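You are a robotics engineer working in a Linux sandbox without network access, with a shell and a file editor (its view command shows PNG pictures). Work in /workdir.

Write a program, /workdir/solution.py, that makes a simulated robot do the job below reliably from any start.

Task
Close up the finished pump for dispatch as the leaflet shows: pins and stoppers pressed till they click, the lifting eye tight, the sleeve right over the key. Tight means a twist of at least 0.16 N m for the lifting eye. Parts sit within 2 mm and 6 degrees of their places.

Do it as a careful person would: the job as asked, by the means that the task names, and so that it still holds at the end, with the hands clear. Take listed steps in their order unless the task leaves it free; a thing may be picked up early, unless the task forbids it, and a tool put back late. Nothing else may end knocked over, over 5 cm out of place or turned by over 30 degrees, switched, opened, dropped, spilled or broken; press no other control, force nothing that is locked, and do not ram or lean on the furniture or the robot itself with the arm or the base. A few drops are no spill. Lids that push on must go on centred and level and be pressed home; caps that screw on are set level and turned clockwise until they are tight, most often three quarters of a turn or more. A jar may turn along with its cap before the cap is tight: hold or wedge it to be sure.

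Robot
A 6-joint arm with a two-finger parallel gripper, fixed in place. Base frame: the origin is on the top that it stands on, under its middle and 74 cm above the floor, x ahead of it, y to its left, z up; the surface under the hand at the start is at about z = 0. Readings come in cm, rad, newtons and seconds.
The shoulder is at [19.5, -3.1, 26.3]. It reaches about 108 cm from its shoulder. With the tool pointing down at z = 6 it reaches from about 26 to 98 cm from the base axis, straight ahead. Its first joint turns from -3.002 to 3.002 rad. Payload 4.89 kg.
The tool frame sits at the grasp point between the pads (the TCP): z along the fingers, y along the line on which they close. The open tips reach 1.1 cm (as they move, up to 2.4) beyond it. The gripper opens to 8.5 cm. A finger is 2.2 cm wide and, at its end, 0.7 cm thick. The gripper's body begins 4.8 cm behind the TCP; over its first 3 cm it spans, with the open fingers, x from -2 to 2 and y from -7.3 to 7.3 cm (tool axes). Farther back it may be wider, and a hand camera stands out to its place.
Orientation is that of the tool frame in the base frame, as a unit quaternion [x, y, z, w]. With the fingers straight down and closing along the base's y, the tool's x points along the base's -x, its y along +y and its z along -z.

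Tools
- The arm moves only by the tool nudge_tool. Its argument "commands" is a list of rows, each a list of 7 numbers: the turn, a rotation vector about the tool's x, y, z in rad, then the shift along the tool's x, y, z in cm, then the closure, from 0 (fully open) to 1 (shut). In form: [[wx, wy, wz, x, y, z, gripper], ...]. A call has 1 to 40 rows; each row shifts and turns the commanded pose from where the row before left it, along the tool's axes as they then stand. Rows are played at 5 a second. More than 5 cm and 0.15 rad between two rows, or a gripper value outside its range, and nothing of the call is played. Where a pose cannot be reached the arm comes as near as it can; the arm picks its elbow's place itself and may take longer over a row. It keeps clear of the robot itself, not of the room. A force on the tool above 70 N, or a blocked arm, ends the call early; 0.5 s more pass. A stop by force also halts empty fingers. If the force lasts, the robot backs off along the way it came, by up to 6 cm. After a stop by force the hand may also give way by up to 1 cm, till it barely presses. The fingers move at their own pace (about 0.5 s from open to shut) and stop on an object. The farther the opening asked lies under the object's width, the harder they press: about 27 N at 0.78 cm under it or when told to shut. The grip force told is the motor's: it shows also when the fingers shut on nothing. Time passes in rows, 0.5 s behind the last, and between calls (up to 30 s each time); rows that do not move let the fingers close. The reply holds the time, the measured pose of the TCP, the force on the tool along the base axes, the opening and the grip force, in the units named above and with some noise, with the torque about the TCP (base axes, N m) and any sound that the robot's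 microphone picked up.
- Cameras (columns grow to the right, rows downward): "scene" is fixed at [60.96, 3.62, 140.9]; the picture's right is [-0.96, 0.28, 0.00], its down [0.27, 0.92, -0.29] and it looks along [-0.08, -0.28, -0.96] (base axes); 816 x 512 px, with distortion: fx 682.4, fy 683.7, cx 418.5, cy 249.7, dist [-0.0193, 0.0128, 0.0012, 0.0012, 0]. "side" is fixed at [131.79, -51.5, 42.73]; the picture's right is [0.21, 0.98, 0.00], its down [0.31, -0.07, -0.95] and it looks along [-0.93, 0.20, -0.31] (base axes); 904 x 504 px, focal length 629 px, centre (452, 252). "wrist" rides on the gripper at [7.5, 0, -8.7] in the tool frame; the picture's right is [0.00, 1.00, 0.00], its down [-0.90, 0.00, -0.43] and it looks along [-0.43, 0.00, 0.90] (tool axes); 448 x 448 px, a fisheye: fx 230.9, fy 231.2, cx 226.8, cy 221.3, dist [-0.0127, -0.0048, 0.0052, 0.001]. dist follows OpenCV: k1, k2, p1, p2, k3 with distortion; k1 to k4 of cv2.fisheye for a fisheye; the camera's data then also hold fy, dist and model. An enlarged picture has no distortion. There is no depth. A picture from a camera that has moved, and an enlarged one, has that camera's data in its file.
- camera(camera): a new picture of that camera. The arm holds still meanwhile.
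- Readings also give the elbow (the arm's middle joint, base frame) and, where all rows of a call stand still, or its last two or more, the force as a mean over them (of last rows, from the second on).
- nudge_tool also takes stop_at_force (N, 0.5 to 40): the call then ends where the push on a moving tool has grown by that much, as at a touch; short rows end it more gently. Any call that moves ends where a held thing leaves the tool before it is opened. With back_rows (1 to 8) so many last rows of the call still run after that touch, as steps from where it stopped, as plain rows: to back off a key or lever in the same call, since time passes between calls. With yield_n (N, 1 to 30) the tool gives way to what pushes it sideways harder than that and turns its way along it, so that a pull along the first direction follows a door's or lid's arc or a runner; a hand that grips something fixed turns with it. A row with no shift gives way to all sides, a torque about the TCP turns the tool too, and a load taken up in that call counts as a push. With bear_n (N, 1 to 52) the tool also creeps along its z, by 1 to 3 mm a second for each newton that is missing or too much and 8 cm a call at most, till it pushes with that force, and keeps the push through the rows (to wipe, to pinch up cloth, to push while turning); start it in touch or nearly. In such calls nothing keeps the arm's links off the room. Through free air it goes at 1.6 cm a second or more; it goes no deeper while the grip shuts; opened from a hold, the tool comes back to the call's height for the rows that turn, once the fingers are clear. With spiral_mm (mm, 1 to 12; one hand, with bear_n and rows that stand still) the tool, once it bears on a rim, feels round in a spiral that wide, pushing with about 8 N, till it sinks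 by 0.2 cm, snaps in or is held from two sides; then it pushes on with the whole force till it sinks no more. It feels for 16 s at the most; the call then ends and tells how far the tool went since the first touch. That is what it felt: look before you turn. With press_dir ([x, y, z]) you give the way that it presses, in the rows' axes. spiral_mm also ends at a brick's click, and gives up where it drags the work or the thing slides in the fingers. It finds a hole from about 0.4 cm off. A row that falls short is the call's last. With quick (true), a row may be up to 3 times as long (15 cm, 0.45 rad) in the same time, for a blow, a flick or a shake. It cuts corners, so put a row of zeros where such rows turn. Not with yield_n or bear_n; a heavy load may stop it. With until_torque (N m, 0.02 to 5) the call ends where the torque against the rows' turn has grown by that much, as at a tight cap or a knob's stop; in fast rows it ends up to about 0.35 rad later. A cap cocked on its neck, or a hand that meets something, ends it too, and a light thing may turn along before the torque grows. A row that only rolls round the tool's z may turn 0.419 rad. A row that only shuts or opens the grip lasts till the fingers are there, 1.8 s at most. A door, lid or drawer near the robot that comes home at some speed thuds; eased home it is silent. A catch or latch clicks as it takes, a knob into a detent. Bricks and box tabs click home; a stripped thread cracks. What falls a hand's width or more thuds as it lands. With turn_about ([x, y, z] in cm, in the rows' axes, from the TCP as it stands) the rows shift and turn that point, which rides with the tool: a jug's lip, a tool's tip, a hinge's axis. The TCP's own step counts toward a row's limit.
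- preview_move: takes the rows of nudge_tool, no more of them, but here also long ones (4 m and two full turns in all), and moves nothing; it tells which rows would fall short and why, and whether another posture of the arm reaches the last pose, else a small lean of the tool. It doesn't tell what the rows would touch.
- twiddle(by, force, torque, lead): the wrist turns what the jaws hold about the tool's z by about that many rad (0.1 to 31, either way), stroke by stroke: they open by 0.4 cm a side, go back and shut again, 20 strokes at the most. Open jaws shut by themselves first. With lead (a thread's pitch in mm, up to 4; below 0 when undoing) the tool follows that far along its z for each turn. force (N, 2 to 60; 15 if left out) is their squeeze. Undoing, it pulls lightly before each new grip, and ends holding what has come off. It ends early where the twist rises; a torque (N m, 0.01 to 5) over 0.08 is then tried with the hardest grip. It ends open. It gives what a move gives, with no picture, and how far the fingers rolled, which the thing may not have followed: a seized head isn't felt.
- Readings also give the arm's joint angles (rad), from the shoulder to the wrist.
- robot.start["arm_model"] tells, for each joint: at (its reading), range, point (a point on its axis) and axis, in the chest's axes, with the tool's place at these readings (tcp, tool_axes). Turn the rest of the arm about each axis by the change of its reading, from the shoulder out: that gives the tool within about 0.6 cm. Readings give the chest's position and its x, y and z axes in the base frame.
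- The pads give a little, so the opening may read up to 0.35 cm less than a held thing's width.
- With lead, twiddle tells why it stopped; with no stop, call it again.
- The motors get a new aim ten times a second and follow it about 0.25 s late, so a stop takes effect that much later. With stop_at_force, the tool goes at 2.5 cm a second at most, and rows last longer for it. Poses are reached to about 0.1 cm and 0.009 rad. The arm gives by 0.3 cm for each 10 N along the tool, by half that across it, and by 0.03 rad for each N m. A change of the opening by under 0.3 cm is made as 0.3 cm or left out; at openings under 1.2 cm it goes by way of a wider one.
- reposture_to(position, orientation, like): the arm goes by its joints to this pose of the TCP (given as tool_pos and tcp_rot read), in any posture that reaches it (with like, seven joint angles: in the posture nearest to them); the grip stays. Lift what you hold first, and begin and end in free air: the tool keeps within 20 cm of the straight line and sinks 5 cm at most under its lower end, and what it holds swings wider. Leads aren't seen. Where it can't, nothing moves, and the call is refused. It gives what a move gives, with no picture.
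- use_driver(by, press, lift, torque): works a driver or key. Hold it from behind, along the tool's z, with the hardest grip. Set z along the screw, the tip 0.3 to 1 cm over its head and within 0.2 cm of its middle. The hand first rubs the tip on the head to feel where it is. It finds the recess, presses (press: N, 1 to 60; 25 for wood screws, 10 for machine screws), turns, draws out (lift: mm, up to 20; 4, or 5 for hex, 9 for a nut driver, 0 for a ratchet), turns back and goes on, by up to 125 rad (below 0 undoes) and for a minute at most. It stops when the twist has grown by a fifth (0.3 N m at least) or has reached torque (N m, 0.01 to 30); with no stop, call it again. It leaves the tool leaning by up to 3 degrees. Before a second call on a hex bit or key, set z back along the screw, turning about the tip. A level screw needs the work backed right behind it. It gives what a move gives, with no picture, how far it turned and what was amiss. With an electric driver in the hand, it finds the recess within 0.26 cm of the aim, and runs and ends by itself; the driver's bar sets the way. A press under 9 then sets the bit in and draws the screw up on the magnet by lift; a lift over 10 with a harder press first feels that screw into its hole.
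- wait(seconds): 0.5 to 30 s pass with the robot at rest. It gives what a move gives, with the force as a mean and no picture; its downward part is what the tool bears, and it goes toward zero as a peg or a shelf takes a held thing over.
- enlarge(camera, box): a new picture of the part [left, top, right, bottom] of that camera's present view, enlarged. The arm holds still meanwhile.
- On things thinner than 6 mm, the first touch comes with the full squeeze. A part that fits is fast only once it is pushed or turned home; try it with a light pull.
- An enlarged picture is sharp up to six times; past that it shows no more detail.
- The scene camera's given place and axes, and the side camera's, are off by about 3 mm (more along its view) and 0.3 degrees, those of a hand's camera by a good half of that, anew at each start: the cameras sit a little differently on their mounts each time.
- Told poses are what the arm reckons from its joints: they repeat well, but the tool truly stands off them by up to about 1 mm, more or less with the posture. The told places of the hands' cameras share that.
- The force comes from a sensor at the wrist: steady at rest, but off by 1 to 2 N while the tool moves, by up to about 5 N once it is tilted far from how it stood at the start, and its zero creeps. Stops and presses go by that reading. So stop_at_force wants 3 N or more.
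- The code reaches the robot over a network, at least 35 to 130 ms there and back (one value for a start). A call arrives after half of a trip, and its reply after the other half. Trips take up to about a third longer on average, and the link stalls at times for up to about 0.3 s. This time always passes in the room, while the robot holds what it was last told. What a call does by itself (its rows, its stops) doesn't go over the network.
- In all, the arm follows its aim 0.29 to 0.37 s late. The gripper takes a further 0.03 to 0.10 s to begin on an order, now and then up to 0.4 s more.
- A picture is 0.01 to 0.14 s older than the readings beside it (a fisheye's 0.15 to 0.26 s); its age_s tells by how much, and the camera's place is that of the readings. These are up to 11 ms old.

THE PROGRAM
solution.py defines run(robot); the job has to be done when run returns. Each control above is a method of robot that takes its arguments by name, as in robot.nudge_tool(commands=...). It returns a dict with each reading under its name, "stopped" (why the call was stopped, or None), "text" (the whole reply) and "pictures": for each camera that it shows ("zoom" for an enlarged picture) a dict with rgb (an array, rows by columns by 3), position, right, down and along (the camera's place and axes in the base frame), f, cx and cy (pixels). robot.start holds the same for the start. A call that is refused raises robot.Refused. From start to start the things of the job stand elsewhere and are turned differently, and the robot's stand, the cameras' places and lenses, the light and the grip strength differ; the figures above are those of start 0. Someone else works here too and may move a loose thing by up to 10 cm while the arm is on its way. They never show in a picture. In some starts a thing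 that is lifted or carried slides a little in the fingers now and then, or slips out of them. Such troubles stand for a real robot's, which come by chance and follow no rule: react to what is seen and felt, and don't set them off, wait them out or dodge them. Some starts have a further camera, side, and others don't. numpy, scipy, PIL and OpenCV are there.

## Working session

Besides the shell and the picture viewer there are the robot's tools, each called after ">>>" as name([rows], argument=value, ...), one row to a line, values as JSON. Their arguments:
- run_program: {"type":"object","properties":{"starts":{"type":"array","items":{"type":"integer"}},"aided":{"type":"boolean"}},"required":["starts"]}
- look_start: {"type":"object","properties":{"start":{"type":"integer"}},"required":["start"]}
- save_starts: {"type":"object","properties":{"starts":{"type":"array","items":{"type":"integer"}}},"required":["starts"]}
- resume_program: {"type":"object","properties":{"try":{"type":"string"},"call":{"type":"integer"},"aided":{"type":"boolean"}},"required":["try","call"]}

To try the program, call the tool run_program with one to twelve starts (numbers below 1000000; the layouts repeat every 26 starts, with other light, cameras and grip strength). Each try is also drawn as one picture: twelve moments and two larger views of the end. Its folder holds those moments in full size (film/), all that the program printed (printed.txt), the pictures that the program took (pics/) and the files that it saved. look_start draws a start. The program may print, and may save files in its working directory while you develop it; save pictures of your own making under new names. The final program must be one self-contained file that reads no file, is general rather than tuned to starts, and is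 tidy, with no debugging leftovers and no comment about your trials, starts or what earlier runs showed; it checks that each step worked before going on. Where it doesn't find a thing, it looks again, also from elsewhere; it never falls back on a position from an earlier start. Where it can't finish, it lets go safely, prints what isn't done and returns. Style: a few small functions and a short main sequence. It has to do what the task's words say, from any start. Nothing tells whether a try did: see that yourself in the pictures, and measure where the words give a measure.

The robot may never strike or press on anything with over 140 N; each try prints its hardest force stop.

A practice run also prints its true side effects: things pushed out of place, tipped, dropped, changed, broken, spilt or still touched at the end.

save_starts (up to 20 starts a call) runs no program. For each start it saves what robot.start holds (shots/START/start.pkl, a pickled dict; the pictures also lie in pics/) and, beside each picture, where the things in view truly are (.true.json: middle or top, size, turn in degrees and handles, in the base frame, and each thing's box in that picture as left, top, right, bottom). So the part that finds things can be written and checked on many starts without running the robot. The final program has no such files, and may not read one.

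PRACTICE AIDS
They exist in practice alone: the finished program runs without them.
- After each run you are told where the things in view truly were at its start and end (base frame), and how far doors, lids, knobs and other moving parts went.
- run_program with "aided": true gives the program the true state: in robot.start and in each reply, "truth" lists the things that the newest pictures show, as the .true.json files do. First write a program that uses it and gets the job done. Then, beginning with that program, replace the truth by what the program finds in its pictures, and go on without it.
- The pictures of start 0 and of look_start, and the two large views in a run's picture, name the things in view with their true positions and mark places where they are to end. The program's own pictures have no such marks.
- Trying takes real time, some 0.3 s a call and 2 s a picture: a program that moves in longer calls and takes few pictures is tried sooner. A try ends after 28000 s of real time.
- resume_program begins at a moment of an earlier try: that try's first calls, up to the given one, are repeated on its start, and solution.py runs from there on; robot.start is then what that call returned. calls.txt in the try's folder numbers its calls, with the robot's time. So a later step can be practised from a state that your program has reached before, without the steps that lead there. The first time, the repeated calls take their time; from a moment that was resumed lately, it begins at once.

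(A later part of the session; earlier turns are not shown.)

```bash
cd /workdir; cat src/h_find.py
```

```text
# ---------------------------------------------------------------- finding things

WANTED = ['rest', 'rack', *(seat.name for seat in SEATS)]
WORK_AREA = 55                    # how far from the pump things are looked for


@dataclass
class Bench:
    """What is known to stand on the bench."""
    pump: Thing
    fixed: list = field(default_factory=list)
    loose: list = field(default_factory=list)
    fitted: list = field(default_factory=list)        # parts in their seats, in the pump's frame
    ground: list = field(default_factory=list)        # places where the bench has borne something

    def assembly(self):
        return [self.pump, *(part.at(self.pump.pose @ part.pose) for part in self.fitted)]

    def things(self, but=None):
        return [STAND, *self.assembly(), *self.fixed, *(t for t in self.loose if t is not but)]

    def lacks(self, name):
        return sum(thing.name == name for thing in self.loose + self.fitted) < WANTED.count(name)

    def is_free(self, place):
        """Whether a part at this place is neither one already known, nor a seat's look-alike."""
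        parts = [thing for thing in self.loose if KINDS[thing.name].holds]
        return (all(norm(part.centre - place) > min(2.5, 0.7 * part.shape.radius) for part in parts)
                and all(norm(self.part_at(seat).centre - place) > 0.7 for seat in SEATS))

    def part_at(self, seat):
        """The seat's part, as it would sit there."""
        return Thing(seat.name, SHAPES[seat.name], self.pump.pose @ seat.pose)

    def perched(self, name):
        """Parts of this name, as they would stand on their holders."""
        return [Thing(name, SHAPES[name], holder.pose @ pose(place))
                for holder in self.loose for on, place in KINDS[name].perches if holder.name == on]

    def add(self, thing):
        self.loose.append(thing)
        if not is_on_pump(thing):
            self.ground.append(thing.centre[:2])


def bearing(place):
    return math.atan2(place[1] - SHOULDER[1], place[0] - SHOULDER[0])


def stand_by(arm, angle, things):
    """Takes the hand high up, toward this bearing."""
    arm.travel(links(np.array([[np.clip(angle, -1.8, 1.8), 0, 1.5, 1.5, PI / 2, 0]]))[0][0], things)


def find_pump(arm):
    shape, ahead = SHAPES['pump'], bearing(arm.pose[:3, 3])
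    for swing in (0, 1, -1):
        if swing:
            stand_by(arm, ahead + swing, [STAND])
        picture = arm.scene_picture()
        for spot in spots(picture, shape, detailed, TOP)[:25]:
            guesses = [Thing('pump', shape, pose(spot * (1, 1, 0)) @ spin) for spin in spins(90)]
            score, pump = best_of(guesses, picture, 9)
            if score > 0.45:
                return pump
    raise Setback('the pump is not in sight')


def viewpoints(place, back, things, tilts=(0, 0.4, -0.4, 0.8)):
    """Tool poses that point at the place from so far back, and the cost of each."""
    tools = np.array([pose(place) @ spins(12) @ pose(turn=(PI + tilt) * Y) @ pose(-back * Z) for tilt in tilts])
    tools = tools.reshape(-1, 4, 4)
    costs = crowding(tools, hand_balls(8.5), things) + crowding(raised(tools, -3), hand_balls(8.5), things)
    return tools, costs + sight_cost(tools, place, things) + 2 + 2 * tools[:, 2, 2]


def go_and_look(arm, place, back, things, tilts=(0, 0.4, -0.4, 0.8), earlier=()):
    """Points the hand at the place, from another side than in the earlier pictures, if it can."""
    tools, costs = viewpoints(place, back, things, tilts)
    costs += 0.03 * norm(tools - arm.pose, axis=(1, 2))
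    for picture in earlier:
        apart = unit((tools @ HAND_CAMERA)[:, :3, 3] - place) - unit(picture.eye - place)
        costs += 3 * np.exp(-(norm(apart, axis=1) / 0.5) ** 2)
    if costs.min() < np.inf:
        arm.travel(tools[costs.argmin()], things)
    return costs.min() < np.inf


def reconcile(rough, sightings):
    """The pump's pose, and the camera's error on its mount, that explain these (picture, pump) best."""
    slack = np.array([1, 1, 0.05, 0.001, 0.001, 0.03, 0.2, 0.2, 0.2, 0.004, 0.004, 0.004])
    points = np.array([(x, y, TOP) for x in range(-8, 16, 2) for y in (-4, 0, 4)])

    def poses(amounts):
        shift, turn, camera_shift, camera_turn = np.split(amounts * slack, 4)
        return rough.pose @ pose(shift, turn), pose(camera_shift, camera_turn)

    def misses(amounts):
        (pump_pose, mount), rows = poses(amounts), [amounts]
        for picture, pump in sightings:
            seen = apply(pump.pose, points)
            drawn = apply(picture.pose @ inv(picture.pose @ mount) @ pump_pose, points)
            miss = (picture.project(drawn) - picture.project(seen))[picture.shows(seen)]
            rows.append(miss.ravel() / picture.pixels_per_cm(seen.mean(0)) / (0.02 * len(miss) ** 0.5))
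        return np.concatenate(rows)

    return poses(least_squares(misses, np.zeros(12)).x)


def calibrate(arm, bench):
    """Looks at the pump from several sides, which tells its pose and how both cameras sit."""
    pictures, sightings, rough, arm.mount_error = [], [], bench.pump, pose()
    for x, back, tilts in ((2, 20, [0]), (SMALL_PORT, 9, [0]), (LARGE_PORT, 9, [0]), (SMALL_PORT, 10, [0.5, -0.5]),
                           (LARGE_PORT, 10, [0.5, -0.5]), (BOSS, 8, [0])):
        place = apply(rough.pose, np.array([(x, 0, TOP)]))[0]
        if go_and_look(arm, place, back, bench.things(), tilts, pictures):
            pictures.append(arm.hand_picture(place, 0.45 * back + 4))
            pump = best_of([rough], pictures[-1], 2.5)[1]
            score, pump = refined(pump, pictures[-1], pose(place), [0.3, 0.3, 0.3, 0.005, 0.005, 0.02], 0.4)
            sightings += [(pictures[-1], pump)] if score > 0.4 else []
    if len(sightings) < 3:
        raise Setback('the pump is not where the scene camera shows it')
    pump_pose, arm.mount_error = reconcile(rough, sightings)
    bench.pump, arm.scene_error = rough.at(pump_pose), pump_pose @ inv(rough.pose) @ arm.scene_error


def find_leaflet(pump, picture):
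    """The leaflet, which stands alongside the pump: (match, thing)."""
    guesses = [Thing('leaflet', SHAPES['leaflet'], pump.pose @ side @ pose((x, y, 0), turn * Z))
               for side in spins(2) for x in (-12, -4, 4, 12) for y in (18, 26, 34, 42)
               for turn in np.linspace(-0.48, 0.48, 17)]
    return best_of(guesses, picture, 5.5)


def find_bins(bench, picture):
    """Boxes round the tall blue things."""
    ticks = np.arange(-90, 90)
    cells = np.stack(np.meshgrid(ticks, ticks, [0]), -1)[:, :, 0]
    ground = apply(bench.pump.pose, cells)
    blue = cv2.morphologyEx(BLUE(picture, 1).astype(np.uint8), cv2.MORPH_CLOSE, np.ones((7, 7)))
    tall = np.min([cv2.remap(blue, picture.project(ground + z * Z).astype(np.float32), None,
                             cv2.INTER_NEAREST, borderMode=cv2.BORDER_REPLICATE) for z in (1, 12)], 0)
    tall *= picture.shows(ground + Z) & (distances([bench.pump, *bench.loose], ground + Z, 4) > 3)
    for x, y, wide, deep, area in cv2.connectedComponentsWithStats(tall)[2][1:]:
        if area > 50:
            shape = Shape(1, plain=[Block(wide / 2 + 1, deep / 2 + 1, 1, 0, 14)])
            yield Thing('bin', shape, bench.pump.pose @ pose(cells[y, x] + (wide / 2, deep / 2, 0)))


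def turned(thing, angle):
    return thing.at(pose(thing.centre, angle * Z) @ pose(-thing.centre) @ thing.pose)


def turned_about(thing):
    """The thing, turned on the spot in each way that looks different."""
    fold = KINDS[thing.name].fold if abs(thing.pose[2, 2]) > 0.99 else 1
    count = 2 * math.ceil(thing.shape.radius / thing.shape.grain)
    return [turned(thing, 2 * PI * i / count) for i in range(1 if fold == ROUND else count // fold)]


def sightings(name, picture, bench):
    """Where things of this name seem to be, as (match, thing): on their holders, then on the bench."""
    kind, shape, known = KINDS[name], SHAPES[name], bench.things()
    yield [best_of(turned_about(thing), picture, 0.4, known) for thing in bench.perched(name)]
    places = spots(picture, shape, kind.cue, 1)
    places = places[~picture.hidden(places * (1, 1, 0.2), known)]
    lying = [Thing(name, shape, pose(place * (1, 1, 0)) @ resting(name, kind.rests[0])) for place in places
             if norm(place - bench.pump.centre) < WORK_AREA and bench.is_free(place)]
    yield [best_of(turned_about(thing), picture, 0.7 * shape.radius, known) for thing in lying]


def refit(rough, picture, screens):
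    """The thing, slid and turned any way round on its support to fit the picture: (match, thing)."""
    thing = best_of(turned_about(rough), picture, min(2, rough.shape.radius), screens)[1]
    return surest(best_of([way], picture, 0, screens) for way in (thing, turned(thing, PI)))


def confirm(rough, arm, bench):
    """Adds the thing to the bench if a closer picture bears it out."""
    score, thing = refit(rough, arm.scene_picture(rough.centre, rough.shape.radius + 1.5), bench.things())
    note('confirm', thing.name, score, thing.centre, thing=thing)  #DEV
    if score > KINDS[thing.name].sure and bench.is_free(thing.centre):
        bench.add(thing)


def scene_views(arm, bench):
    """Ever more of the scene camera's pictures of the bench, as (picture, place)."""
    places = apply(bench.pump.pose, np.array(sorted(grid(WORK_AREA, 24), key=lambda p: abs(p) @ (1, 3, 0))))
    for side in (1.3, -1.3):
        stand_by(arm, bearing(bench.pump.centre) + side, bench.things())
        yield arm.scene_picture(), places[0]
        for holder in [thing for thing in bench.loose if not KINDS[thing.name].holds]:
            yield arm.scene_picture(holder.centre, holder.shape.radius + 1), holder.centre
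        for place in places:
            yield arm.scene_picture(place, 20), place


def scan(arm, bench):
    """Finds the things that are lacking, if they lie in their usual way and in the scene camera's sight."""
    views = scene_views(arm, bench)
    while any(map(bench.lacks, KINDS)) and (view := next(views, None)):
        picture, place = view
        for name in KINDS:
            sharp = SHAPES[name].grain * picture.pixels_per_cm(place) > 0.6
            batches = sightings(name, picture, bench)
            while sharp and bench.lacks(name) and (batch := next(batches, None)) is not None:
                for score, rough in sorted(batch, key=lambda sighting: -sighting[0]):
                    if score > 0.75 * KINDS[name].sure and bench.lacks(name) and bench.is_free(rough.centre):
                        confirm(rough, arm, bench)


def two_views(arm, place, radius, things):
    """Close pictures of what is within radius of the place, from two sides."""
    pictures = []
    for _ in range(2):
        go_and_look(arm, place, 6 + radius, things, earlier=pictures)
        pictures.append(arm.hand_picture(place, radius + 2.5))
    return pictures


def unsupported(thing, others):
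    """By how much the thing would be sunk in the bench, or float over all that could bear it."""
    points = apply(thing.pose, thing.shape.corners)
    lowest = points[:, 2].min()
    return max(0, -lowest - 0.2, min(lowest, distances(others, points, 2).min()) - 0.3)


def fit_freely(name, place, pictures, known):
    """The thing near the place in these two pictures, tipped in any way: (match, thing)."""
    shape, fits = SHAPES[name], []
    blur, slack = shape.radius / 14, [0.3, 0.3, 0.3, 0.15, 0.15, 0.15]
    offsets = grid(shape.radius, 2 * blur)
    depths = np.outer(np.arange(-2, 3, blur), unit(pictures[0].eye - place))

    def rough(way):
        first, thing = placed(Thing(name, shape, pose(place) @ way), pictures[0], offsets, blur)
        second, thing = placed(thing, pictures[1], depths, blur)
        return first + second, thing

    for tip in np.radians(np.arange(0, KINDS[name].tip + 1, 15)):
        for _, thing in sorted(map(rough, attitudes(name, tip)), key=lambda fit: -fit[0])[:5]:
            for reach in (3 * blur, blur):
                score, thing = agreed(thing, pictures, slack, reach, known)
            fits.append((score - unsupported(thing, known), thing))
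    note('rank', np.argmax([f[0] for f in fits]))  #DEV
    return surest(fits)


def fit_anyhow(name, place, pictures, bench):
    """The thing near the place, on its holder or on the bench unless it is plainly tipped: (match, thing)."""
    known = bench.things()
    score, tipped = fit_freely(name, place, pictures, known)
    plain = [thing for thing in bench.perched(name) if norm(thing.centre - tipped.centre) < 1]
    plain += [tipped.at(pose(tipped.centre * (1, 1, 0)) @ resting(name, turn)) for turn in KINDS[name].rests]
    fits = [agreed(refit(thing, picture, known)[1], pictures, [0.3, 0.3, 0.05, 0, 0, 0.15], 0.3, known)
            for thing in plain for picture in pictures]
    note('free', score, tipped.centre, 'plain', np.array([f[0] for f in fits]))  #DEV
    return surest([(score - 0.1, tipped), *fits])


def locate(arm, bench, name, place):
    """Looks down with the hand's camera for a lacking thing that lies within some 12 cm of the place."""
    shape, known = SHAPES[name], bench.things()
    if not bench.lacks(name) or not go_and_look(arm, place, 18, known, (0, 0.4, 0.8)):
        return
    picture = arm.hand_picture(place, 12)
    ends = picture.place_of(picture.project(spots(picture, shape, KINDS[name].cue, place[2])), 0)
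    leads = [first_hit(picture.eye, end, known) + 0.3 * shape.radius * unit(picture.eye - end) for end in ends]
    note('leads', name, place, len(leads), leads=leads, wide=picture.pose, screens=arm.pose, w=arm.opening, bench=vars(bench))  #DEV
    for lead in sorted(filter(bench.is_free, leads), key=lambda lead: norm(lead - place))[:4]:
        pictures = two_views(arm, lead, 1.5 * shape.radius, known)
        score, thing = fit_anyhow(name, lead, pictures, bench)
        for back, p in ((2, pictures[0]), (0, pictures[1])): note('locate', name, score, thing.centre, thing.pose[:3, 2], thing=thing, lead=lead, camera=p.pose, back=back, screens=p.screens[0].pose, w=arm.opening)  #DEV
        if score > KINDS[name].sure and bench.is_free(thing.centre):
            return bench.add(thing)


def survey(arm, bench, near):
    """Finds the holders and parts that are lacking: from above, and else with the hand, from near outward."""
    scan(arm, bench)
    places = apply(bench.pump.pose, grid(WORK_AREA, 17))
    for place, name in itertools.product(sorted(places, key=lambda place: norm(place - near)), KINDS):
        locate(arm, bench, name, place)


def review(arm, bench, name, place):
    """Keeps what still lies as it did, and looks for the rest: first for this part, near this place."""
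    stand_by(arm, bearing(bench.pump.centre) + 1.3, bench.things())
    earlier, bench.loose = bench.loose, []
    for thing in earlier:
        confirm(thing, arm, bench)
    locate(arm, bench, name, place)
    survey(arm, bench, place)


def find_mouth(arm, bench, sleeve):
    """Looks at one end of the sleeve, to make sure which is the open one."""
    tools, costs = viewpoints(sleeve.centre, 10, bench.things())
    facing = unit((tools @ HAND_CAMERA)[:, :3, 3] - sleeve.centre) @ sleeve.pose[:3, 2]
    best = np.argmin(costs - 8 * abs(facing).clip(0, 0.7))
    if costs[best] == np.inf:
        return
    arm.travel(tools[best], bench.things())
    picture, others = arm.hand_picture(sleeve.centre, 5.5), bench.things(but=sleeve)
    end_for_end = pose(2 * sleeve.shape.centre, PI * Y)
    open_toward = sleeve.at(sleeve.pose @ end_for_end) if facing[best] > 0 else sleeve
    score, open_toward = best_of([open_toward], picture, 0.6, others)
    note('mouth', score, match(Thing('mouth', MOUTH, open_toward.pose), picture, others), facing[best], thing=open_toward, tool=arm.pose, w=arm.opening)  #DEV
    if score < 0.8 * KINDS['sleeve'].sure:
        raise Setback('the sleeve is not where it was')
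    is_open = match(Thing('mouth', MOUTH, open_toward.pose), picture, others) > 0.4
    sleeve.pose = open_toward.pose if is_open else open_toward.pose @ end_for_end


def take_stock(arm):
    """Learns where everything stands."""
    bench = Bench(find_pump(arm))
    sighted = []
    for side in (1.3, -1.3):
        stand_by(arm, bearing(bench.pump.centre) + side, bench.things())
        picture = arm.scene_picture()
        sighted.append((*find_leaflet(bench.pump, picture), picture))
        if sighted[-1][0] > 0.4:
            break
    score, leaflet, picture = surest(sighted)
    note('leaflet', score, leaflet.pose[:3, 3], thing=leaflet)  #DEV
    bench.fixed = [leaflet]
    calibrate(arm, bench)
    leaflet.pose = arm.scene_error @ leaflet.pose
    note('pump', bench.pump.pose[:3, 3], arm.mount_error[:3, 3], pump=bench.pump, mount=arm.mount_error, scene=arm.scene_error)  #DEV
    survey(arm, bench, bench.pump.centre)
    bench.fixed += find_bins(bench, picture)
    return bench
```

```bash
cd /workdir; cat src/i_skills.py
```

```text
# ---------------------------------------------------------------- looking at a seat

def pump_shift(bench, picture, place, screens):
    """How the pump appears moved near the place in this picture, through the arm's small errors."""
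    slack = [0.1, 0.1, 0.1, 0.002, 0.002, 0.005]
    return align(bench.assembly(), [picture], pose(place), slack, 0.3, screens)


def seal_in_view(home, pictures):
    """The seal in its port or on the port's rim; None if the port's blue ledge lies bare."""
    radius, overhang = home.shape.blocks[0].half_x + 0.1, 0
    rim = apply(home.pose @ spins(48), np.array([(radius, -0.01, 0.5), (radius, 0.01, 0.5)]))
    for picture in pictures:
        edges = nearest_edges(picture, picture.project(rim), 0.5 * picture.pixels_per_cm(home.centre))[0]
        beyond = norm((picture.place_of(edges, rim[0, 0, 2]) - home.centre)[:, :2], axis=1) - radius
        overhang = max(overhang, np.percentile(beyond, 90))
    face, flange = (apply(home.pose, circle(radius + more, 0.45)) for more in (-0.4, 0.25))
    tint = np.mean([picture.blueness(face) - picture.blueness(flange) for picture in pictures])
    for back, picture in ((2, pictures[0]), (0, pictures[1])): note('examine', home.name, overhang, tint, thing=home, camera=picture.pose, back=back, screens=picture.screens[0].pose, w=5)  #DEV
    if overhang > 0.11:
        return best_of([home.at(home.pose @ pose(0.35 * Z))], pictures[0], radius)[1]
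    return home if tint < 0.11 else None


def part_in_view(home, pictures, others):
    """The part in its seat or just above it; None if there is none."""
    kind, grain, fits = KINDS[home.name], home.shape.grain, []
    for out in np.linspace(0, kind.entry, 1 + math.ceil(kind.entry / 0.6)):
        guesses = [home.at(home.pose @ pose(out * Z) @ way)
                   for way in spins(48)[:1 if kind.fold == ROUND else 48 // kind.fold]]
        part = search(guesses, pictures[0], grid(0.7 if out else 0.2, grain), 0.6 * grain, others)
        part.pose = align([part], pictures, part.pose, [0.15, 0.15, 0.3, 0.05, 0.05, 0.1], 0.35, others) @ part.pose
        fits.append((np.mean([match(part, picture, others) for picture in pictures]), part))
    score, part = surest(fits)
    for back, picture in ((2, pictures[0]), (0, pictures[1])): note('examine', home.name, score, match(part, picture, others), np.array([f[0] for f in fits]), (inv(home.pose) @ part.pose)[:3, 3], turn_between(home.pose, part.pose), thing=part, camera=picture.pose, back=back, screens=picture.screens[0].pose, w=1)  #DEV
    return part if score > kind.sure and (inv(home.pose) @ part.pose)[2, 3] > -0.25 else None


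def examine(arm, bench, seat):
    """The part that lies in or on the seat, as seen from two sides; None if there is none."""
    home = bench.part_at(seat)
    pictures = two_views(arm, home.centre, home.shape.radius, [*bench.things(), home])
    for picture in pictures:
        picture.pose = inv(pump_shift(bench, picture, home.centre, [home])) @ picture.pose
    return seal_in_view(home, pictures) if 'seal' in seat.name else part_in_view(home, pictures, bench.assembly())


def misfit(bench, seat, part):
    """How far the part is off its seat: sideways, outward, and in its turn."""
    home = bench.part_at(seat)
    offset = (part.centre - home.centre) @ home.pose[:3, :3]
    turns = np.array([turn_between(home.pose @ spin, part.pose) for spin in spins(seat.fold)])
    return norm(offset[:2]), offset[2], norm(turns * (1, 1, seat.fold < ROUND), axis=1).min()


def is_home(bench, seat, part):
    return part is not None and np.all(np.less(misfit(bench, seat, part), (0.25, 0.2, 0.11)))


def is_started(bench, seat, part):
    """Whether the part has found its seat, and only has to be nudged, pressed or screwed home."""
    limits = (2 if 'seal' in seat.name else 0.3, KINDS[seat.name].caught + 0.1, 0.2)
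    return part is not None and seat.name in FASTENERS and np.all(np.less(misfit(bench, seat, part), limits))


# ---------------------------------------------------------------- fetching a part

def free_spots(bench, part):
    """A few places on the bench, within easy reach, with much room round them."""
    places = apply(bench.pump.pose, grid(WORK_AREA, 2)) * (1, 1, 0)
    hull = cv2.convexHull(np.float32(bench.ground))
    inside = np.array([cv2.pointPolygonTest(hull, (x, y), True) for x, y, _ in places])
    room = np.minimum(distances(bench.things(but=part), places + 0.3 * Z, 10), inside + part.shape.radius + 2)
    merit = room - 0.25 * (abs(norm((places - SHOULDER)[:, :2], axis=1) - 60) - 12).clip(0)
    merit[(room < part.shape.radius + 1) | (inside < 0)] = -np.inf
    chosen = []
    while merit.max() > -np.inf and len(chosen) < 4:
        chosen.append(places[merit.argmax()])
        merit[norm(places - chosen[-1], axis=1) < 8] = -np.inf
    return chosen


def choose(bench, seat, shunned):
    """The part that is easiest to bring to this seat, or that is in its way, and the plan for it."""
    goals = bench.pump.pose @ seat.pose @ spins(seat.fold)
    parts = [part for part in bench.loose if part.name == seat.name]
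    parts = list(filter(is_on_pump, parts)) or parts
    options = [(part, direct_plan(part, goals, bench.things(but=part), shunned)) for part in parts]
    if not any(plan and plan.cost < 7 + plan.hold.risk for _, plan in options):
        options += [(part, detour_plan(part, goals, bench.things(but=part), free_spots(bench, part), shunned))
                    for part in parts]
    options = [(part, plan) for part, plan in options if plan]
    if not options:
        raise Setback(f'no {seat.name} is to be had')
    return min(options, key=lambda option: option[1].cost)


def in_fingers(arm, part, hold, grip):
    """The part in the tool's frame, once the fingers have centred it and perhaps squashed it."""
    held = part.at(inv(arm.pose) @ part.pose)
    held.pose[1, 3] = inv(grip)[1, 3]
    if hold.soft:
        held.shape = seal_shape(hold.width / 2, (arm.opening + 0.15) / hold.width)
        held.pose = frame(unit(np.cross(Y, held.pose[:3, 2])), held.pose[:3, 2], held.pose[:3, 3])
    return held


def pick_up(arm, bench, part, plan):
    arm.grip(plan.hold.wide)
    arm.travel(hover(part.pose @ plan.grip), bench.things())
    bench.loose.remove(part)
    score, seen = best_of([part], arm.hand_picture(part.centre, part.shape.radius + 1.2), 0.6, bench.things())
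    note('hover', part.name, score, seen.centre - part.centre, thing=seen, tool=arm.pose, w=arm.opening)  #DEV
    if score < 0.8 * KINDS[part.name].sure:
        raise Setback(f'the {part.name} is not where it was')
    tool = seen.pose @ plan.grip
    arm.settle(hover(tool, 0.25))
    if arm.feel(tool, 5, 0.2) < 0.2:
        arm.grip(plan.hold.shut)
        arm.held, arm.hold = in_fingers(arm, seen, plan.hold, plan.grip), plan.hold
    note('gripped', arm.opening, arm.squeeze, plan.hold.width, (inv(tool) @ arm.pose)[:3, 3], bool(arm.held))  #DEV
    if not arm.is_holding():
        let_go(arm, plan.hold)
        raise Setback(f'the fingers missed the {part.name}')
    arm.hand_picture(seen.centre, part.shape.radius + 3); note('ref', part.name, thing=arm.held.at(arm.pose @ arm.held.pose), tool=arm.pose, w=arm.opening)  #DEV
    arm.move(way_out(part) @ arm.pose)
    check_grip(arm)


def let_go(arm, hold):
    """Opens the fingers and draws back."""
    arm.held = None
    arm.grip(hold.wide)
    arm.move(hover(arm.pose))


def check_grip(arm):
    if not arm.is_holding():
        raise Setback(f'the {arm.held.name} slipped out of the fingers')


def lay_down(arm, bench, lie):
    part, tool = Thing(arm.held.name, SHAPES[arm.held.name], lie), lie @ inv(arm.held.pose)
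    tool = raised(tool, max(0, 0.1 - pad_corners(tool, arm.hold.gripped)[:, 2].min()))
    arm.travel(raised(tool, 3), bench.things())
    check_grip(arm)
    arm.move(raised(tool, 1.5))
    arm.feel(tool, 4)
    let_go(arm, arm.hold)
    locate(arm, bench, part.name, part.centre)


def put_aside(arm, bench):
    """Lays the held part on a free spot, tilted as little as its lie on the bench allows."""
    grip, name = inv(arm.held.pose), arm.held.name
    upright = resting(name, turn_between(pose(), pose(turn=PI * Y) @ arm.held.pose))
    for lies in (ways_to_lie(name, KINDS[name].rests), [upright]):
        ways = ways_down(lies, arm.hold, grip, free_spots(bench, arm.held), bench.things())
        if ways:
            return lay_down(arm, bench, ways[0][1])
    raise Setback(f'there is no room to put the {name} down')


def fetch(arm, bench, seat, shunned):
    """Gets a part for the seat into the hand, by way of a better place if need be; returns its goal."""
    for _ in range(5):
        for part in bench.loose:
            if part.name == seat.name == 'sleeve' and not is_on_pump(part):
                find_mouth(arm, bench, part)
        part, plan = choose(bench, seat, shunned)
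        note('PLAN', seat.name, plan.cost, plan.seated, part.centre, 'width', plan.hold.width, 'tilts', np.degrees(np.arccos(-np.array([(part.pose @ plan.grip)[2, 2], (plan.goal @ plan.grip)[2, 2]]).clip(-1, 1))).round())  #DEV
        shunned.append(part.pose @ plan.grip)
        pick_up(arm, bench, part, plan)
        if plan.seated:
            return plan.goal
        lay_down(arm, bench, plan.goal)
    raise Setback(f'the {seat.name} does not come to lie well')


# ---------------------------------------------------------------- fitting a part

def find_in_hand(arm, picture, screens):
    """The held part as the picture shows it: as it was gripped, unless it has plainly slid."""
    part, grain = arm.held.at(arm.pose @ arm.held.pose), arm.held.shape.grain
    pads = arm.pose @ pose((tip_reach(arm.opening) - 0.5) * Z)
    score, steady = refined(part, picture, pads, [0.2, 0.1, 0.05, 0.02, 0.03, 0.04], 0.35, screens)
    guesses = [steady.at(pads @ pose(turn=angle * Y) @ inv(pads) @ steady.pose) for angle in np.linspace(-0.6, 0.6, 9)]
    slid = search(guesses, picture, grid(1, grain) @ pads[:3, [0, 2, 1]].T, 0.6 * grain, screens)
    better, slid = refined(slid, picture, pads, [0.2, 0.03, 0.2, 0.02, 0.15, 0.04], 0.2, screens)
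    note('hand', part.name, score, (inv(pads) @ steady.pose @ inv(part.pose) @ pads)[:3, 3], turn_between(pads, steady.pose @ inv(part.pose) @ pads), 'SLID' if better > score + 0.1 else 'slid', better, (inv(pads) @ slid.pose @ inv(part.pose) @ pads)[:3, 3], turn_between(pads, slid.pose @ inv(part.pose) @ pads), arm.squeeze, thing=steady, held=arm.held, tool=arm.pose, w=arm.opening)  #DEV
    return steady


def line_up(arm, bench, goal):
    """Looks at the held part before its seat: corrects its pose in the hand and returns the seat's."""
    arm.travel(goal @ pose((KINDS[arm.held.name].entry + LOOKOUT) * Z) @ inv(arm.held.pose), bench.things())
    check_grip(arm)
    part = arm.held.at(arm.pose @ arm.held.pose)
    picture = arm.hand_picture((part.centre + goal[:3, 3]) / 2, part.shape.radius + 3)
    part = find_in_hand(arm, picture, bench.assembly())
    arm.held.pose = inv(arm.pose) @ part.pose
    note('pump', (pump_shift(bench, picture, goal[:3, 3], [part]) @ goal)[:3, 3] - goal[:3, 3])  #DEV
    return pump_shift(bench, picture, goal[:3, 3], [part]) @ goal


def try_in(arm, goal):
    """Feels the held part into its seat, as far as the fingers can take it; returns whether it went."""
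    kind, grip, inward = KINDS[arm.held.name], inv(arm.held.pose), -goal[:3, 2]
    short = shortfall(arm.held.name, arm.hold, grip)

    def is_in():
        note('in', (inv(goal) @ arm.pose @ arm.held.pose)[:3, 3], short, arm.force, bool(arm.stopped), arm.clicks, arm.squeeze)  #DEV
        check_grip(arm)
        *aside, out = (inv(goal) @ arm.pose @ arm.held.pose)[:3, 3]
        return norm(aside) < 0.5 and out < max(kind.caught, short + 0.15)

    if short > kind.short[1] + 0.3:
        raise Setback(f'the {arm.held.name} has slid too far in the fingers')
    arm.settle(goal @ pose((kind.entry + 0.6) * Z) @ grip)
    arm.feel(goal @ pose((short - GIVE * kind.push) * Z) @ grip, max(4, kind.push))
    if kind.push and not is_in():
        arm.bear(inward, kind.push, 3, spiral_mm=4)
        note('SPIRAL', arm.text[-130:])  #DEV
    if is_in() and kind.push and short < 0.1:
        arm.bear(inward, kind.push, 12, yield_n=2)
    if is_in():
        return True
    arm.move(goal @ pose((kind.entry + LOOKOUT) * Z) @ grip)
    return False


def set_in(arm, bench, goal):
    if not any(try_in(arm, line_up(arm, bench, goal)) for _ in range(3)):
        raise Setback(f'the {arm.held.name} does not go in')
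    let_go(arm, arm.hold)


def centre_seal(arm, bench, seat):
    """Nudges a seal that has stayed on its port's rim to the middle, from two sides in turn."""
    if not is_started(bench, seat, seal := examine(arm, bench, seat)) or is_home(bench, seat, seal):
        return seal
    home, hold = bench.part_at(seat), KINDS[seat.name].holds[1]
    tools = np.array([tool for _, tool in grasps(home.at(home.pose @ pose(0.5 * Z)), [hold])])
    costs, way = visit_cost(tools, hold, home.centre, bench.things()), unit((seal.centre - home.centre) * (1, 1, 0))
    for _ in range(2):
        tool = tools[np.argmin(costs - 10 * abs(tools[:, :3, 1] @ way))]
        arm.grip(hold.width + 2.6)
        arm.travel(raised(tool, 2), bench.things())
        arm.feel(tool, 4)
        arm.grip(hold.width - 0.15)
        let_go(arm, hold)
        way = tool[:3, 0]
    return examine(arm, bench, seat)


def press(arm, bench, seat):
    """Presses a pin or a stopper with the shut fingertips until it clicks home."""
    part = bench.part_at(seat)
    top = apply(part.pose, part.shape.corners.max(0) * Z[None])[0]
    tools, _ = viewpoints(top, tip_reach(0), bench.things(), [0, 0.25, -0.25])
    tools = np.array([raised(tool, 1.1 * abs(tool[2, 0])) for tool in tools])
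    costs = crowding(raised(tools, 0.1), hand_balls(0), bench.things()) + crowding(hover(tools), hand_balls(0), [])
    tool = tools[np.argmin(costs + 20 * abs(tools[:, 2, 0]) + 0.2 * norm(tools - arm.pose, axis=(1, 2)))]
    arm.grip(0)
    arm.travel(raised(tool, 3), [*bench.things(), part])
    arm.settle(raised(tool, 1.5))
    for force in (26, 38):
        out = arm.feel(raised(tool, -GIVE * force - 0.4), force) - GIVE * force - 0.4
        note('press', out, arm.force, bool(arm.stopped), arm.clicks, abs(tool[2, 0]))  #DEV
        if out < 0.2:
            break
    arm.move(raised(tool, 3))
    if out >= 0.2:
        raise Setback(f'the {seat.name} sticks before it clicks')
    return examine(arm, bench, seat)


def screw_in(arm, bench, seat):
    """Turns the eye, half a turn at a time, until it is tight."""
    eye = examine(arm, bench, seat)
    if not is_started(bench, seat, eye):
        raise Setback('the eye does not stand in its hole')
    home = bench.part_at(seat)
    across = eye.pose[:3, 0] @ home.pose[:3, :2]
    eye.pose = home.pose @ pose(misfit(bench, seat, eye)[1] * Z, math.atan2(across[1], across[0]) * Z)
    tool = next(tool for _, tool in grasps(eye, KINDS['eye'].holds[:1]))
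    roll = joints(tool)[0, 5]
    start = (roll + PI / 2) % PI - PI / 2             # the wrist's angle at which the first stroke begins
    tool = tool @ pose(turn=(start - roll) * Z)
    arm.grip(5.2)
    arm.travel(raised(tool, 4), [*bench.things(), eye])
    for _ in range(24):
        arm.settle(tool)
        arm.grip(0)
        rows = math.ceil((PI / 2 - start) / 0.085)
        arm.send([(0, 0, (PI / 2 - start) / rows, 0, 0, 0)] * rows, bear_n=3, until_torque=0.25)
        note('stroke', arm.pose[:3, 3], arm.opening, arm.force, arm.torque, (arm.stopped or '')[:50])  #DEV
        arm.aim, tight = arm.pose, 'torque' in (arm.stopped or '')
        tool = raised(tool, arm.pose[2, 3] - tool[2, 3]) @ pose(turn=(-PI / 2 - start) * Z)
        start = -PI / 2
        arm.grip(5.2)
        if tight:
            arm.move(raised(arm.pose, 4))
            return examine(arm, bench, seat)
        arm.move(tool @ pose(turn=PI / 2 * Z))
    raise Setback('the eye does not get tight')


FASTENERS = {'large seal': centre_seal, 'small seal': centre_seal, 'pin': press, 'stopper': press, 'eye': screw_in}


# ---------------------------------------------------------------- the job

def free_hand(arm, bench):
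    if arm.is_holding():
        put_aside(arm, bench)
    arm.held = None


def regroup(arm, bench, seat):
    """After a setback: frees the hand and looks for the parts anew; returns the one at the seat, if any."""
    place = first_hit(arm.pose[:3, 3], arm.pose[:3, 3] * (1, 1, 0), bench.things())
    free_hand(arm, bench)
    bench.loose = [thing for thing in bench.loose if not is_on_pump(thing)]
    part = examine(arm, bench, seat)
    if part is None:
        review(arm, bench, seat.name, place)
    return part


def fill(arm, bench, seat):
    """Fills one seat, trying anew where something goes wrong; returns whether it is filled."""
    shunned, fastened = [], False
    for attempt in range(12):
        try:
            part = regroup(arm, bench, seat) if attempt else None
            if part is None and all(thing.name != seat.name for thing in bench.loose):
                print(f'{seat.name}: there is none to be found')
                break
            if not is_home(bench, seat, part) and (fastened or not is_started(bench, seat, part)):
                fastened = False
                bench.loose += [part] if part else []
                set_in(arm, bench, fetch(arm, bench, seat, shunned))
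            fastened = True
            part = FASTENERS.get(seat.name, examine)(arm, bench, seat)
            if not is_home(bench, seat, part):
                raise Setback(f'the {seat.name} does not sit right')
            bench.fitted.append(part.at(inv(bench.pump.pose) @ part.pose))
            return True
        except (Setback, arm.robot.Refused) as trouble:
            print(f'{seat.name}: {trouble}')
    return False


def run(robot):
    arm, bench, todo = Arm(robot), None, list(SEATS)
    try:
        bench = take_stock(arm)
        while todo and fill(arm, bench, todo[0]):
            todo.pop(0)
        free_hand(arm, bench)
        stand_by(arm, bearing(bench.pump.centre) + 1, bench.things())
    except (Setback, robot.Refused) as trouble:
        print(trouble)
    print('Not fitted: ' + ', '.join(seat.name for seat in todo) if todo else 'The pump is closed up.')
```

```bash
cd /workdir; cat x/log.py; echo ------; cat x/only.py; echo ------; cat x/e7.py; echo ------; cat x/e6.py; echo -----; cat t20.py; echo ----; cat ed.py; echo ---; cat vw.py; cat dev.py
```

```text
import pickle, time, traceback, base64
class Logged:
    def __init__(s, robot):
        s._r, s.start, s.Refused = robot, dict(robot.start), robot.Refused
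        s.log = [('start', {}, s.pack(robot.start))] * (1 + (RESUME['call'] if 'RESUME' in globals() else 0))
    def pack(s, reply):
        out = {k: v for k, v in reply.items() if k != 'pictures'}; out['pictures'] = {}
        for k, p in (reply.get('pictures') or {}).items():
            out['pictures'][k] = {**{a: b for a, b in p.items() if a != 'rgb'}}
        return out
    def __getattr__(s, name):
        def call(**kw):
            reply = getattr(s._r, name)(**kw); s.log.append((name, kw, s.pack(reply))); return reply
        return call
NOTES, LINES = [], []
def note(*a, **k):
    NOTES.append((len(ROBOT.log) - 1, a, plain(k)))
    LINES.append(' '.join([f'[{len(ROBOT.log) - 1}]', *[str(np.round(x, 2) if isinstance(x, (float, np.ndarray)) else x) for x in a]]))
_print = print
def print(*a): _print(f'[{len(ROBOT.log) - 1}]', *a); note('PRINT', *map(str, a))
def plain(x):
    if isinstance(x, Thing):
        b = x.shape.blocks[0]
        return ('thing', x.name, x.pose.copy(), (b.half_x, b.half_y, b.at[1, 1]))
    if isinstance(x, (list, tuple)): return [plain(y) for y in x]
    if isinstance(x, dict): return {k: plain(v) for k, v in x.items()}
    return x.copy() if isinstance(x, np.ndarray) else x
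def unplain(x):
    if isinstance(x, (list, tuple)) and len(x) >= 3 and isinstance(x[0], str) and x[0] == 'thing':
        shape = Shape(1, plain=[Block(x[3][0], x[3][1], 1, 0, 14)]) if x[1] == 'bin' else seal_shape(x[3][0], x[3][2]) if 'seal' in x[1] and len(x) > 3 else SHAPES.get(x[1])
        return Thing(x[1], shape, x[2])
    if isinstance(x, (list, tuple)): return [unplain(y) for y in x]
    if isinstance(x, dict): return {k: unplain(v) for k, v in x.items()}
    return x
_fill, _take_stock, _run, ALL_SEATS = fill, take_stock, run, list(SEATS)
def fill(arm, bench, seat):
    lenses = {k: {**{a: b for a, b in p.items() if a != 'rgb'}, 'shape': p['rgb'].shape} for k, p in ROBOT.start['pictures'].items()}
    note('STATE', ALL_SEATS.index(seat), seat.name, round(time.process_time()), state=dict(arm={k: v for k, v in vars(arm).items() if k not in ('robot', 'hold')}, bench=vars(bench), lenses=lenses))
    if 'RESUME' in globals() and ALL_SEATS.index(seat) > RESUME['last']: raise KeyboardInterrupt
    return _fill(arm, bench, seat)
_survey, SURVEYS = survey, []
def survey(arm, bench, near):
    n = len(ROBOT.log); _survey(arm, bench, near); SURVEYS.append(len(ROBOT.log) - n)
    note('SURVEY', SURVEYS[-1], 'lacks', [k for k in KINDS if bench.lacks(k)], round(time.process_time()))
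    if sum(SURVEYS) > 260: print('too many surveys'); raise KeyboardInterrupt
def take_stock(arm):
    if 'RESUME' not in globals(): return _take_stock(arm)
    state = unplain(RESUME['state']); vars(arm).update(state['arm']); bench = Bench(**state['bench'])
    if 'experiment' in globals(): experiment(arm, bench); raise KeyboardInterrupt
    return bench
def run(robot):
    global ROBOT
    np.set_printoptions(precision=3, suppress=True, linewidth=200)
    ROBOT = Logged(robot); t0 = time.process_time()
    if 'RESUME' in globals():
        ROBOT.start = dict(tool_pos=[0, 0, 0], tcp_rot=[0, 0, 0, 1], ft_force=[0] * 3, torque=[0] * 3, gripper_width=0, gripper_force=0, pictures={k: {**p, 'rgb': np.zeros(p['shape'])} for k, p in RESUME['state']['lenses'].items()})
        del SEATS[:RESUME['seat']]
    if 'ONLY' in globals(): SEATS[:] = [ALL_SEATS[i] for i in ONLY]
    try:
        _run(ROBOT)
    except KeyboardInterrupt: pass
    except Exception:
        print(traceback.format_exc()[-900:])
    finally:
        pickle.dump((ROBOT.log, NOTES), open('log.pkl', 'wb')); open('notes.txt', 'w').write('\n'.join(LINES) + '\n'); _print('calls', len(ROBOT.log), 'cpu', round(time.process_time() - t0))
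------
ONLY = [2, 3, 4, 10, 12, 13, 14]
------


_pick_up, _dropped, _rng = pick_up, set(), np.random.default_rng()
def pick_up(arm, bench, part, plan):
    _pick_up(arm, bench, part, plan)
    if part.name not in _dropped:
        _dropped.add(part.name); here = arm.pose
        for _ in range(30):
            tool = pose([*_rng.uniform(-2, 2, 2), _rng.uniform(1, 4)]) @ here @ pose(turn=_rng.uniform(-0.9, 0.9, 3))
            if crowding(tool[None], hand_balls(8.5, arm.held), bench.things())[0] < 3: break
        else: tool = here
        arm.move(tool); arm.grip(plan.hold.wide + 1); note('DROP', part.name, arm.pose[:3, 3]); arm.held = None
        raise Setback('test drop')
------


_try_in, _n = try_in, [0]
def try_in(arm, goal):
    if 'seal' in arm.held.name and _n[0] < 2:
        _n[0] += 1; goal = pose((0.5, 0.3, 0)) @ goal
    return _try_in(arm, goal)
-----
from vw import *
NAMES={'large seal':'large port seal','small seal':'small port seal','large cover':'large port cover','small cover':'small port cover','key':'shaft key','sleeve':'shaft sleeve','pin':'push pin','stopper':'dust stopper','eye':'lifting eye'}
for r,s in [(26,30),(27,27)]:
  L,N=getlog(r,s); n=0
  for i,a,k in N:
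    if 'wide' not in k: continue
    name,place=a[1],a[2]; shape=SHAPES[name]
    if name=='large cover' and i>200: continue
    b=Bench(**unplain(k['bench'])); known=b.things(); picture=Picture(shot_of(L[i]),k['wide'],[fingers(k['screens'],k['w'])])
    T=[np.array(x['centre']) for x in L[i][2].get('truth',[]) if x['name']==NAMES[name] and b.is_free(np.array(x['centre']))]
    t0=time.time()
    ends = picture.place_of(picture.project(spots(picture, shape, KINDS[name].cue, place[2])), 0)
    hits=[first_hit(picture.eye,e,known) for e in ends]
    F=[best_of(turned_about(Thing(name,shape,pose(h)@resting(name,KINDS[name].rests[0]))),picture,shape.radius) for h in hits]
    F=[(sc-0.02*norm(t.centre-place),sc,t) for sc,t in F if b.is_free(t.centre)]; F.sort(key=lambda f:-f[0])
    print(r,i,name,len(hits),[(round(float(sc),2),round(float(min([norm(t.centre-x) for x in T],default=99)),1)) for _,sc,t in F[:6]],round(time.time()-t0))
----
def sub(f,a,b,n=1):
    f='/workdir/src/'+f if '/' not in f else f
    s=open(f).read(); assert s.count(a)>=1,(f,a); open(f,'w').write(s.replace(a,b) if n==0 else s.replace(a,b,n))
def between(f,a,b,new):
    f='/workdir/src/'+f if '/' not in f else f
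    s=open(f).read(); i=s.index(a); j=s.index(b,i+1) if b else len(s); open(f,'w').write(s[:i]+new+s[j:])
---
"""vw.py RUN START 'tags or call numbers' [cols] [size] : overlays of the logged pictures -> v/a.png"""
from dev import *
def pictures(r,s):
    L,N=getlog(r,s); N=unplain(N); M=E=pose(); F=[]
    for i,a,k in N:
        if 'mount' in k: M,E=k['mount'],k['scene']
        if 'state' in k: M,E=k['state']['arm']['mount_error'],k['state']['arm']['scene_error']; F=k['state']['bench']['fitted']
        if 'pump' in k: k['fitted']=[f.at(k['pump']@f.pose) for f in F] if isinstance(k['pump'],np.ndarray) else []
        if 'camera' in k:
            i=[j for j in range(i,0,-1) if L[j][0]=='enlarge'][k['back']//2]
            yield i,a,k,Picture(shot_of(L[i]),k['camera'],[fingers(k['screens'],k['w'])])
        elif 'thing' in k and L[i][0]=='enlarge':
            sh=shot_of(L[i]); wrist=L[i][1]['camera']=='wrist'
            p=Picture(sh,campose(sh)@M if wrist else E@campose(sh),[fingers(k['tool'],k['w'])] if 'tool' in k else [])
            yield i,a,k,p
if __name__=='__main__':
    want=sys.argv[3].split(','); size=int(sys.argv[5]) if len(sys.argv)>5 else 448; ims=[]
    for s in sys.argv[2].split(','):
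      for i,a,k,p in pictures(sys.argv[1],s):
        if any(w==str(i) or (not w.isdigit() and ' '.join(str(x) for x in a[:2]).startswith(w)) for w in want):
            T=[k['thing']]+([thing('pump',k['pump']),*k['fitted']] if 'pump' in k else []); kk=size/min(p.size)
            im=draw(p,T,T,k=kk); x=(im.shape[1]-size)//2; ims.append(label(im[:size,x:x+size],f'{s}:{i} {a[0]} {a[1] if isinstance(a[1],str) else ""} {[round(float(x),2) for x in a if isinstance(x,float)][:1]}'))
    sheet(ims,int(sys.argv[4]) if len(sys.argv)>4 else 4,'v/a.png')
"""offline helpers: loads the program's modules into one namespace"""
import glob,pickle,json,sys,time
_src=''.join(open(f).read() for f in sorted(glob.glob('/workdir/src/[a-w]_*.py')))
open('/tmp/prog.py','w').write(_src)
exec(compile(_src,'/tmp/prog.py','exec'))
from tools import load,truth,sheet
np.set_printoptions(precision=3,suppress=True,linewidth=170)
def campose(s): return frame(s['right'],s['along'],s['position'])
def undist(s):
    s=dict(s)
    if 'dist' in s:
        K=np.array([[s['f'],0,s['cx']-.5],[0,s['fy'],s['cy']-.5],[0,0,1]]); K2=K.copy(); K2[1,1]=s['f']
        s['rgb']=cv2.undistort(s['rgb'],K,np.array(s['dist']),None,K2)
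    return s
def pic(s,mount=np.eye(4)): return Picture(undist(s),campose(s)@mount)
def draw(p,things,screens=(),k=1,box=None):
    im=cv2.resize(p.rgb.astype(np.uint8),None,fx=k,fy=k,interpolation=cv2.INTER_CUBIC)
    for t in things:
        for m in p.project(outline([t],p,[s for s in screens if s is not t]).mean(1)):
            if np.all(np.abs(m)<5000): cv2.circle(im,tuple(int(v) for v in np.round((m*k-0.5)*16)),12,(0,255,0),-1,cv2.LINE_AA,4)
    if box is not None:
        c=(p.project(things[0].centre)*k).astype(int); im=cv2.getRectSubPix(im,(box,box),(float(c[0]),float(c[1])))
    return im
def label(im,t):
    im=np.ascontiguousarray(im); cv2.putText(im,str(t),(4,14),0,0.45,(255,0,255),1); return im
def thing(n,T): return Thing(n,SHAPES[n],T)
def xyyaw(T): return np.r_[T[:3,3],math.degrees(math.atan2(T[1,0],T[0,0]))]
def oldlog(r): return pickle.load(open(glob.glob(f'/workdir/runs/{int(r):03d}_*/log.pkl')[0],'rb'))
def getlog(r,s):
    d=f'/workdir/runs/{int(r):03d}_start{s}'; L,N=pickle.load(open(d+'/log.pkl','rb'))
    files=iter(sorted(glob.glob(d+'/pics/*_zoom.png'),key=lambda f:int(f.split('/')[-1].split('_')[0])))
    for i,e in enumerate(L):
        for k,p in e[2]['pictures'].items(): p['path']=next(files,None) if k=='zoom' else f'{d}/pics/000_{k}.png'
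    return L,N
def shot_of(entry,key='zoom'):
    s=dict(entry[2]['pictures'][key]); s['rgb']=cv2.imdecode(s.pop('png'),1) if 'png' in s else cv2.imread(s['path'])[...,::-1].copy(); return s
def tpose(r): return pose(r['tool_pos'],Rotation.from_quat(r['tcp_rot']).as_rotvec())
def unplain(x):
    if isinstance(x, (list, tuple)) and len(x) >= 3 and isinstance(x[0], str) and x[0] == 'thing':
        shape = Shape(1, plain=[Block(x[3][0], x[3][1], 1, 0, 14)]) if x[1] == 'bin' else seal_shape(x[3][0], x[3][2]) if 'seal' in x[1] and len(x) > 3 else SHAPES.get(x[1])
        return Thing(x[1], shape, x[2])
    if isinstance(x, (list, tuple)): return [unplain(y) for y in x]
    if isinstance(x, dict): return {k: unplain(v) for k, v in x.items()}
    return x
def note(*a,**k): pass
```

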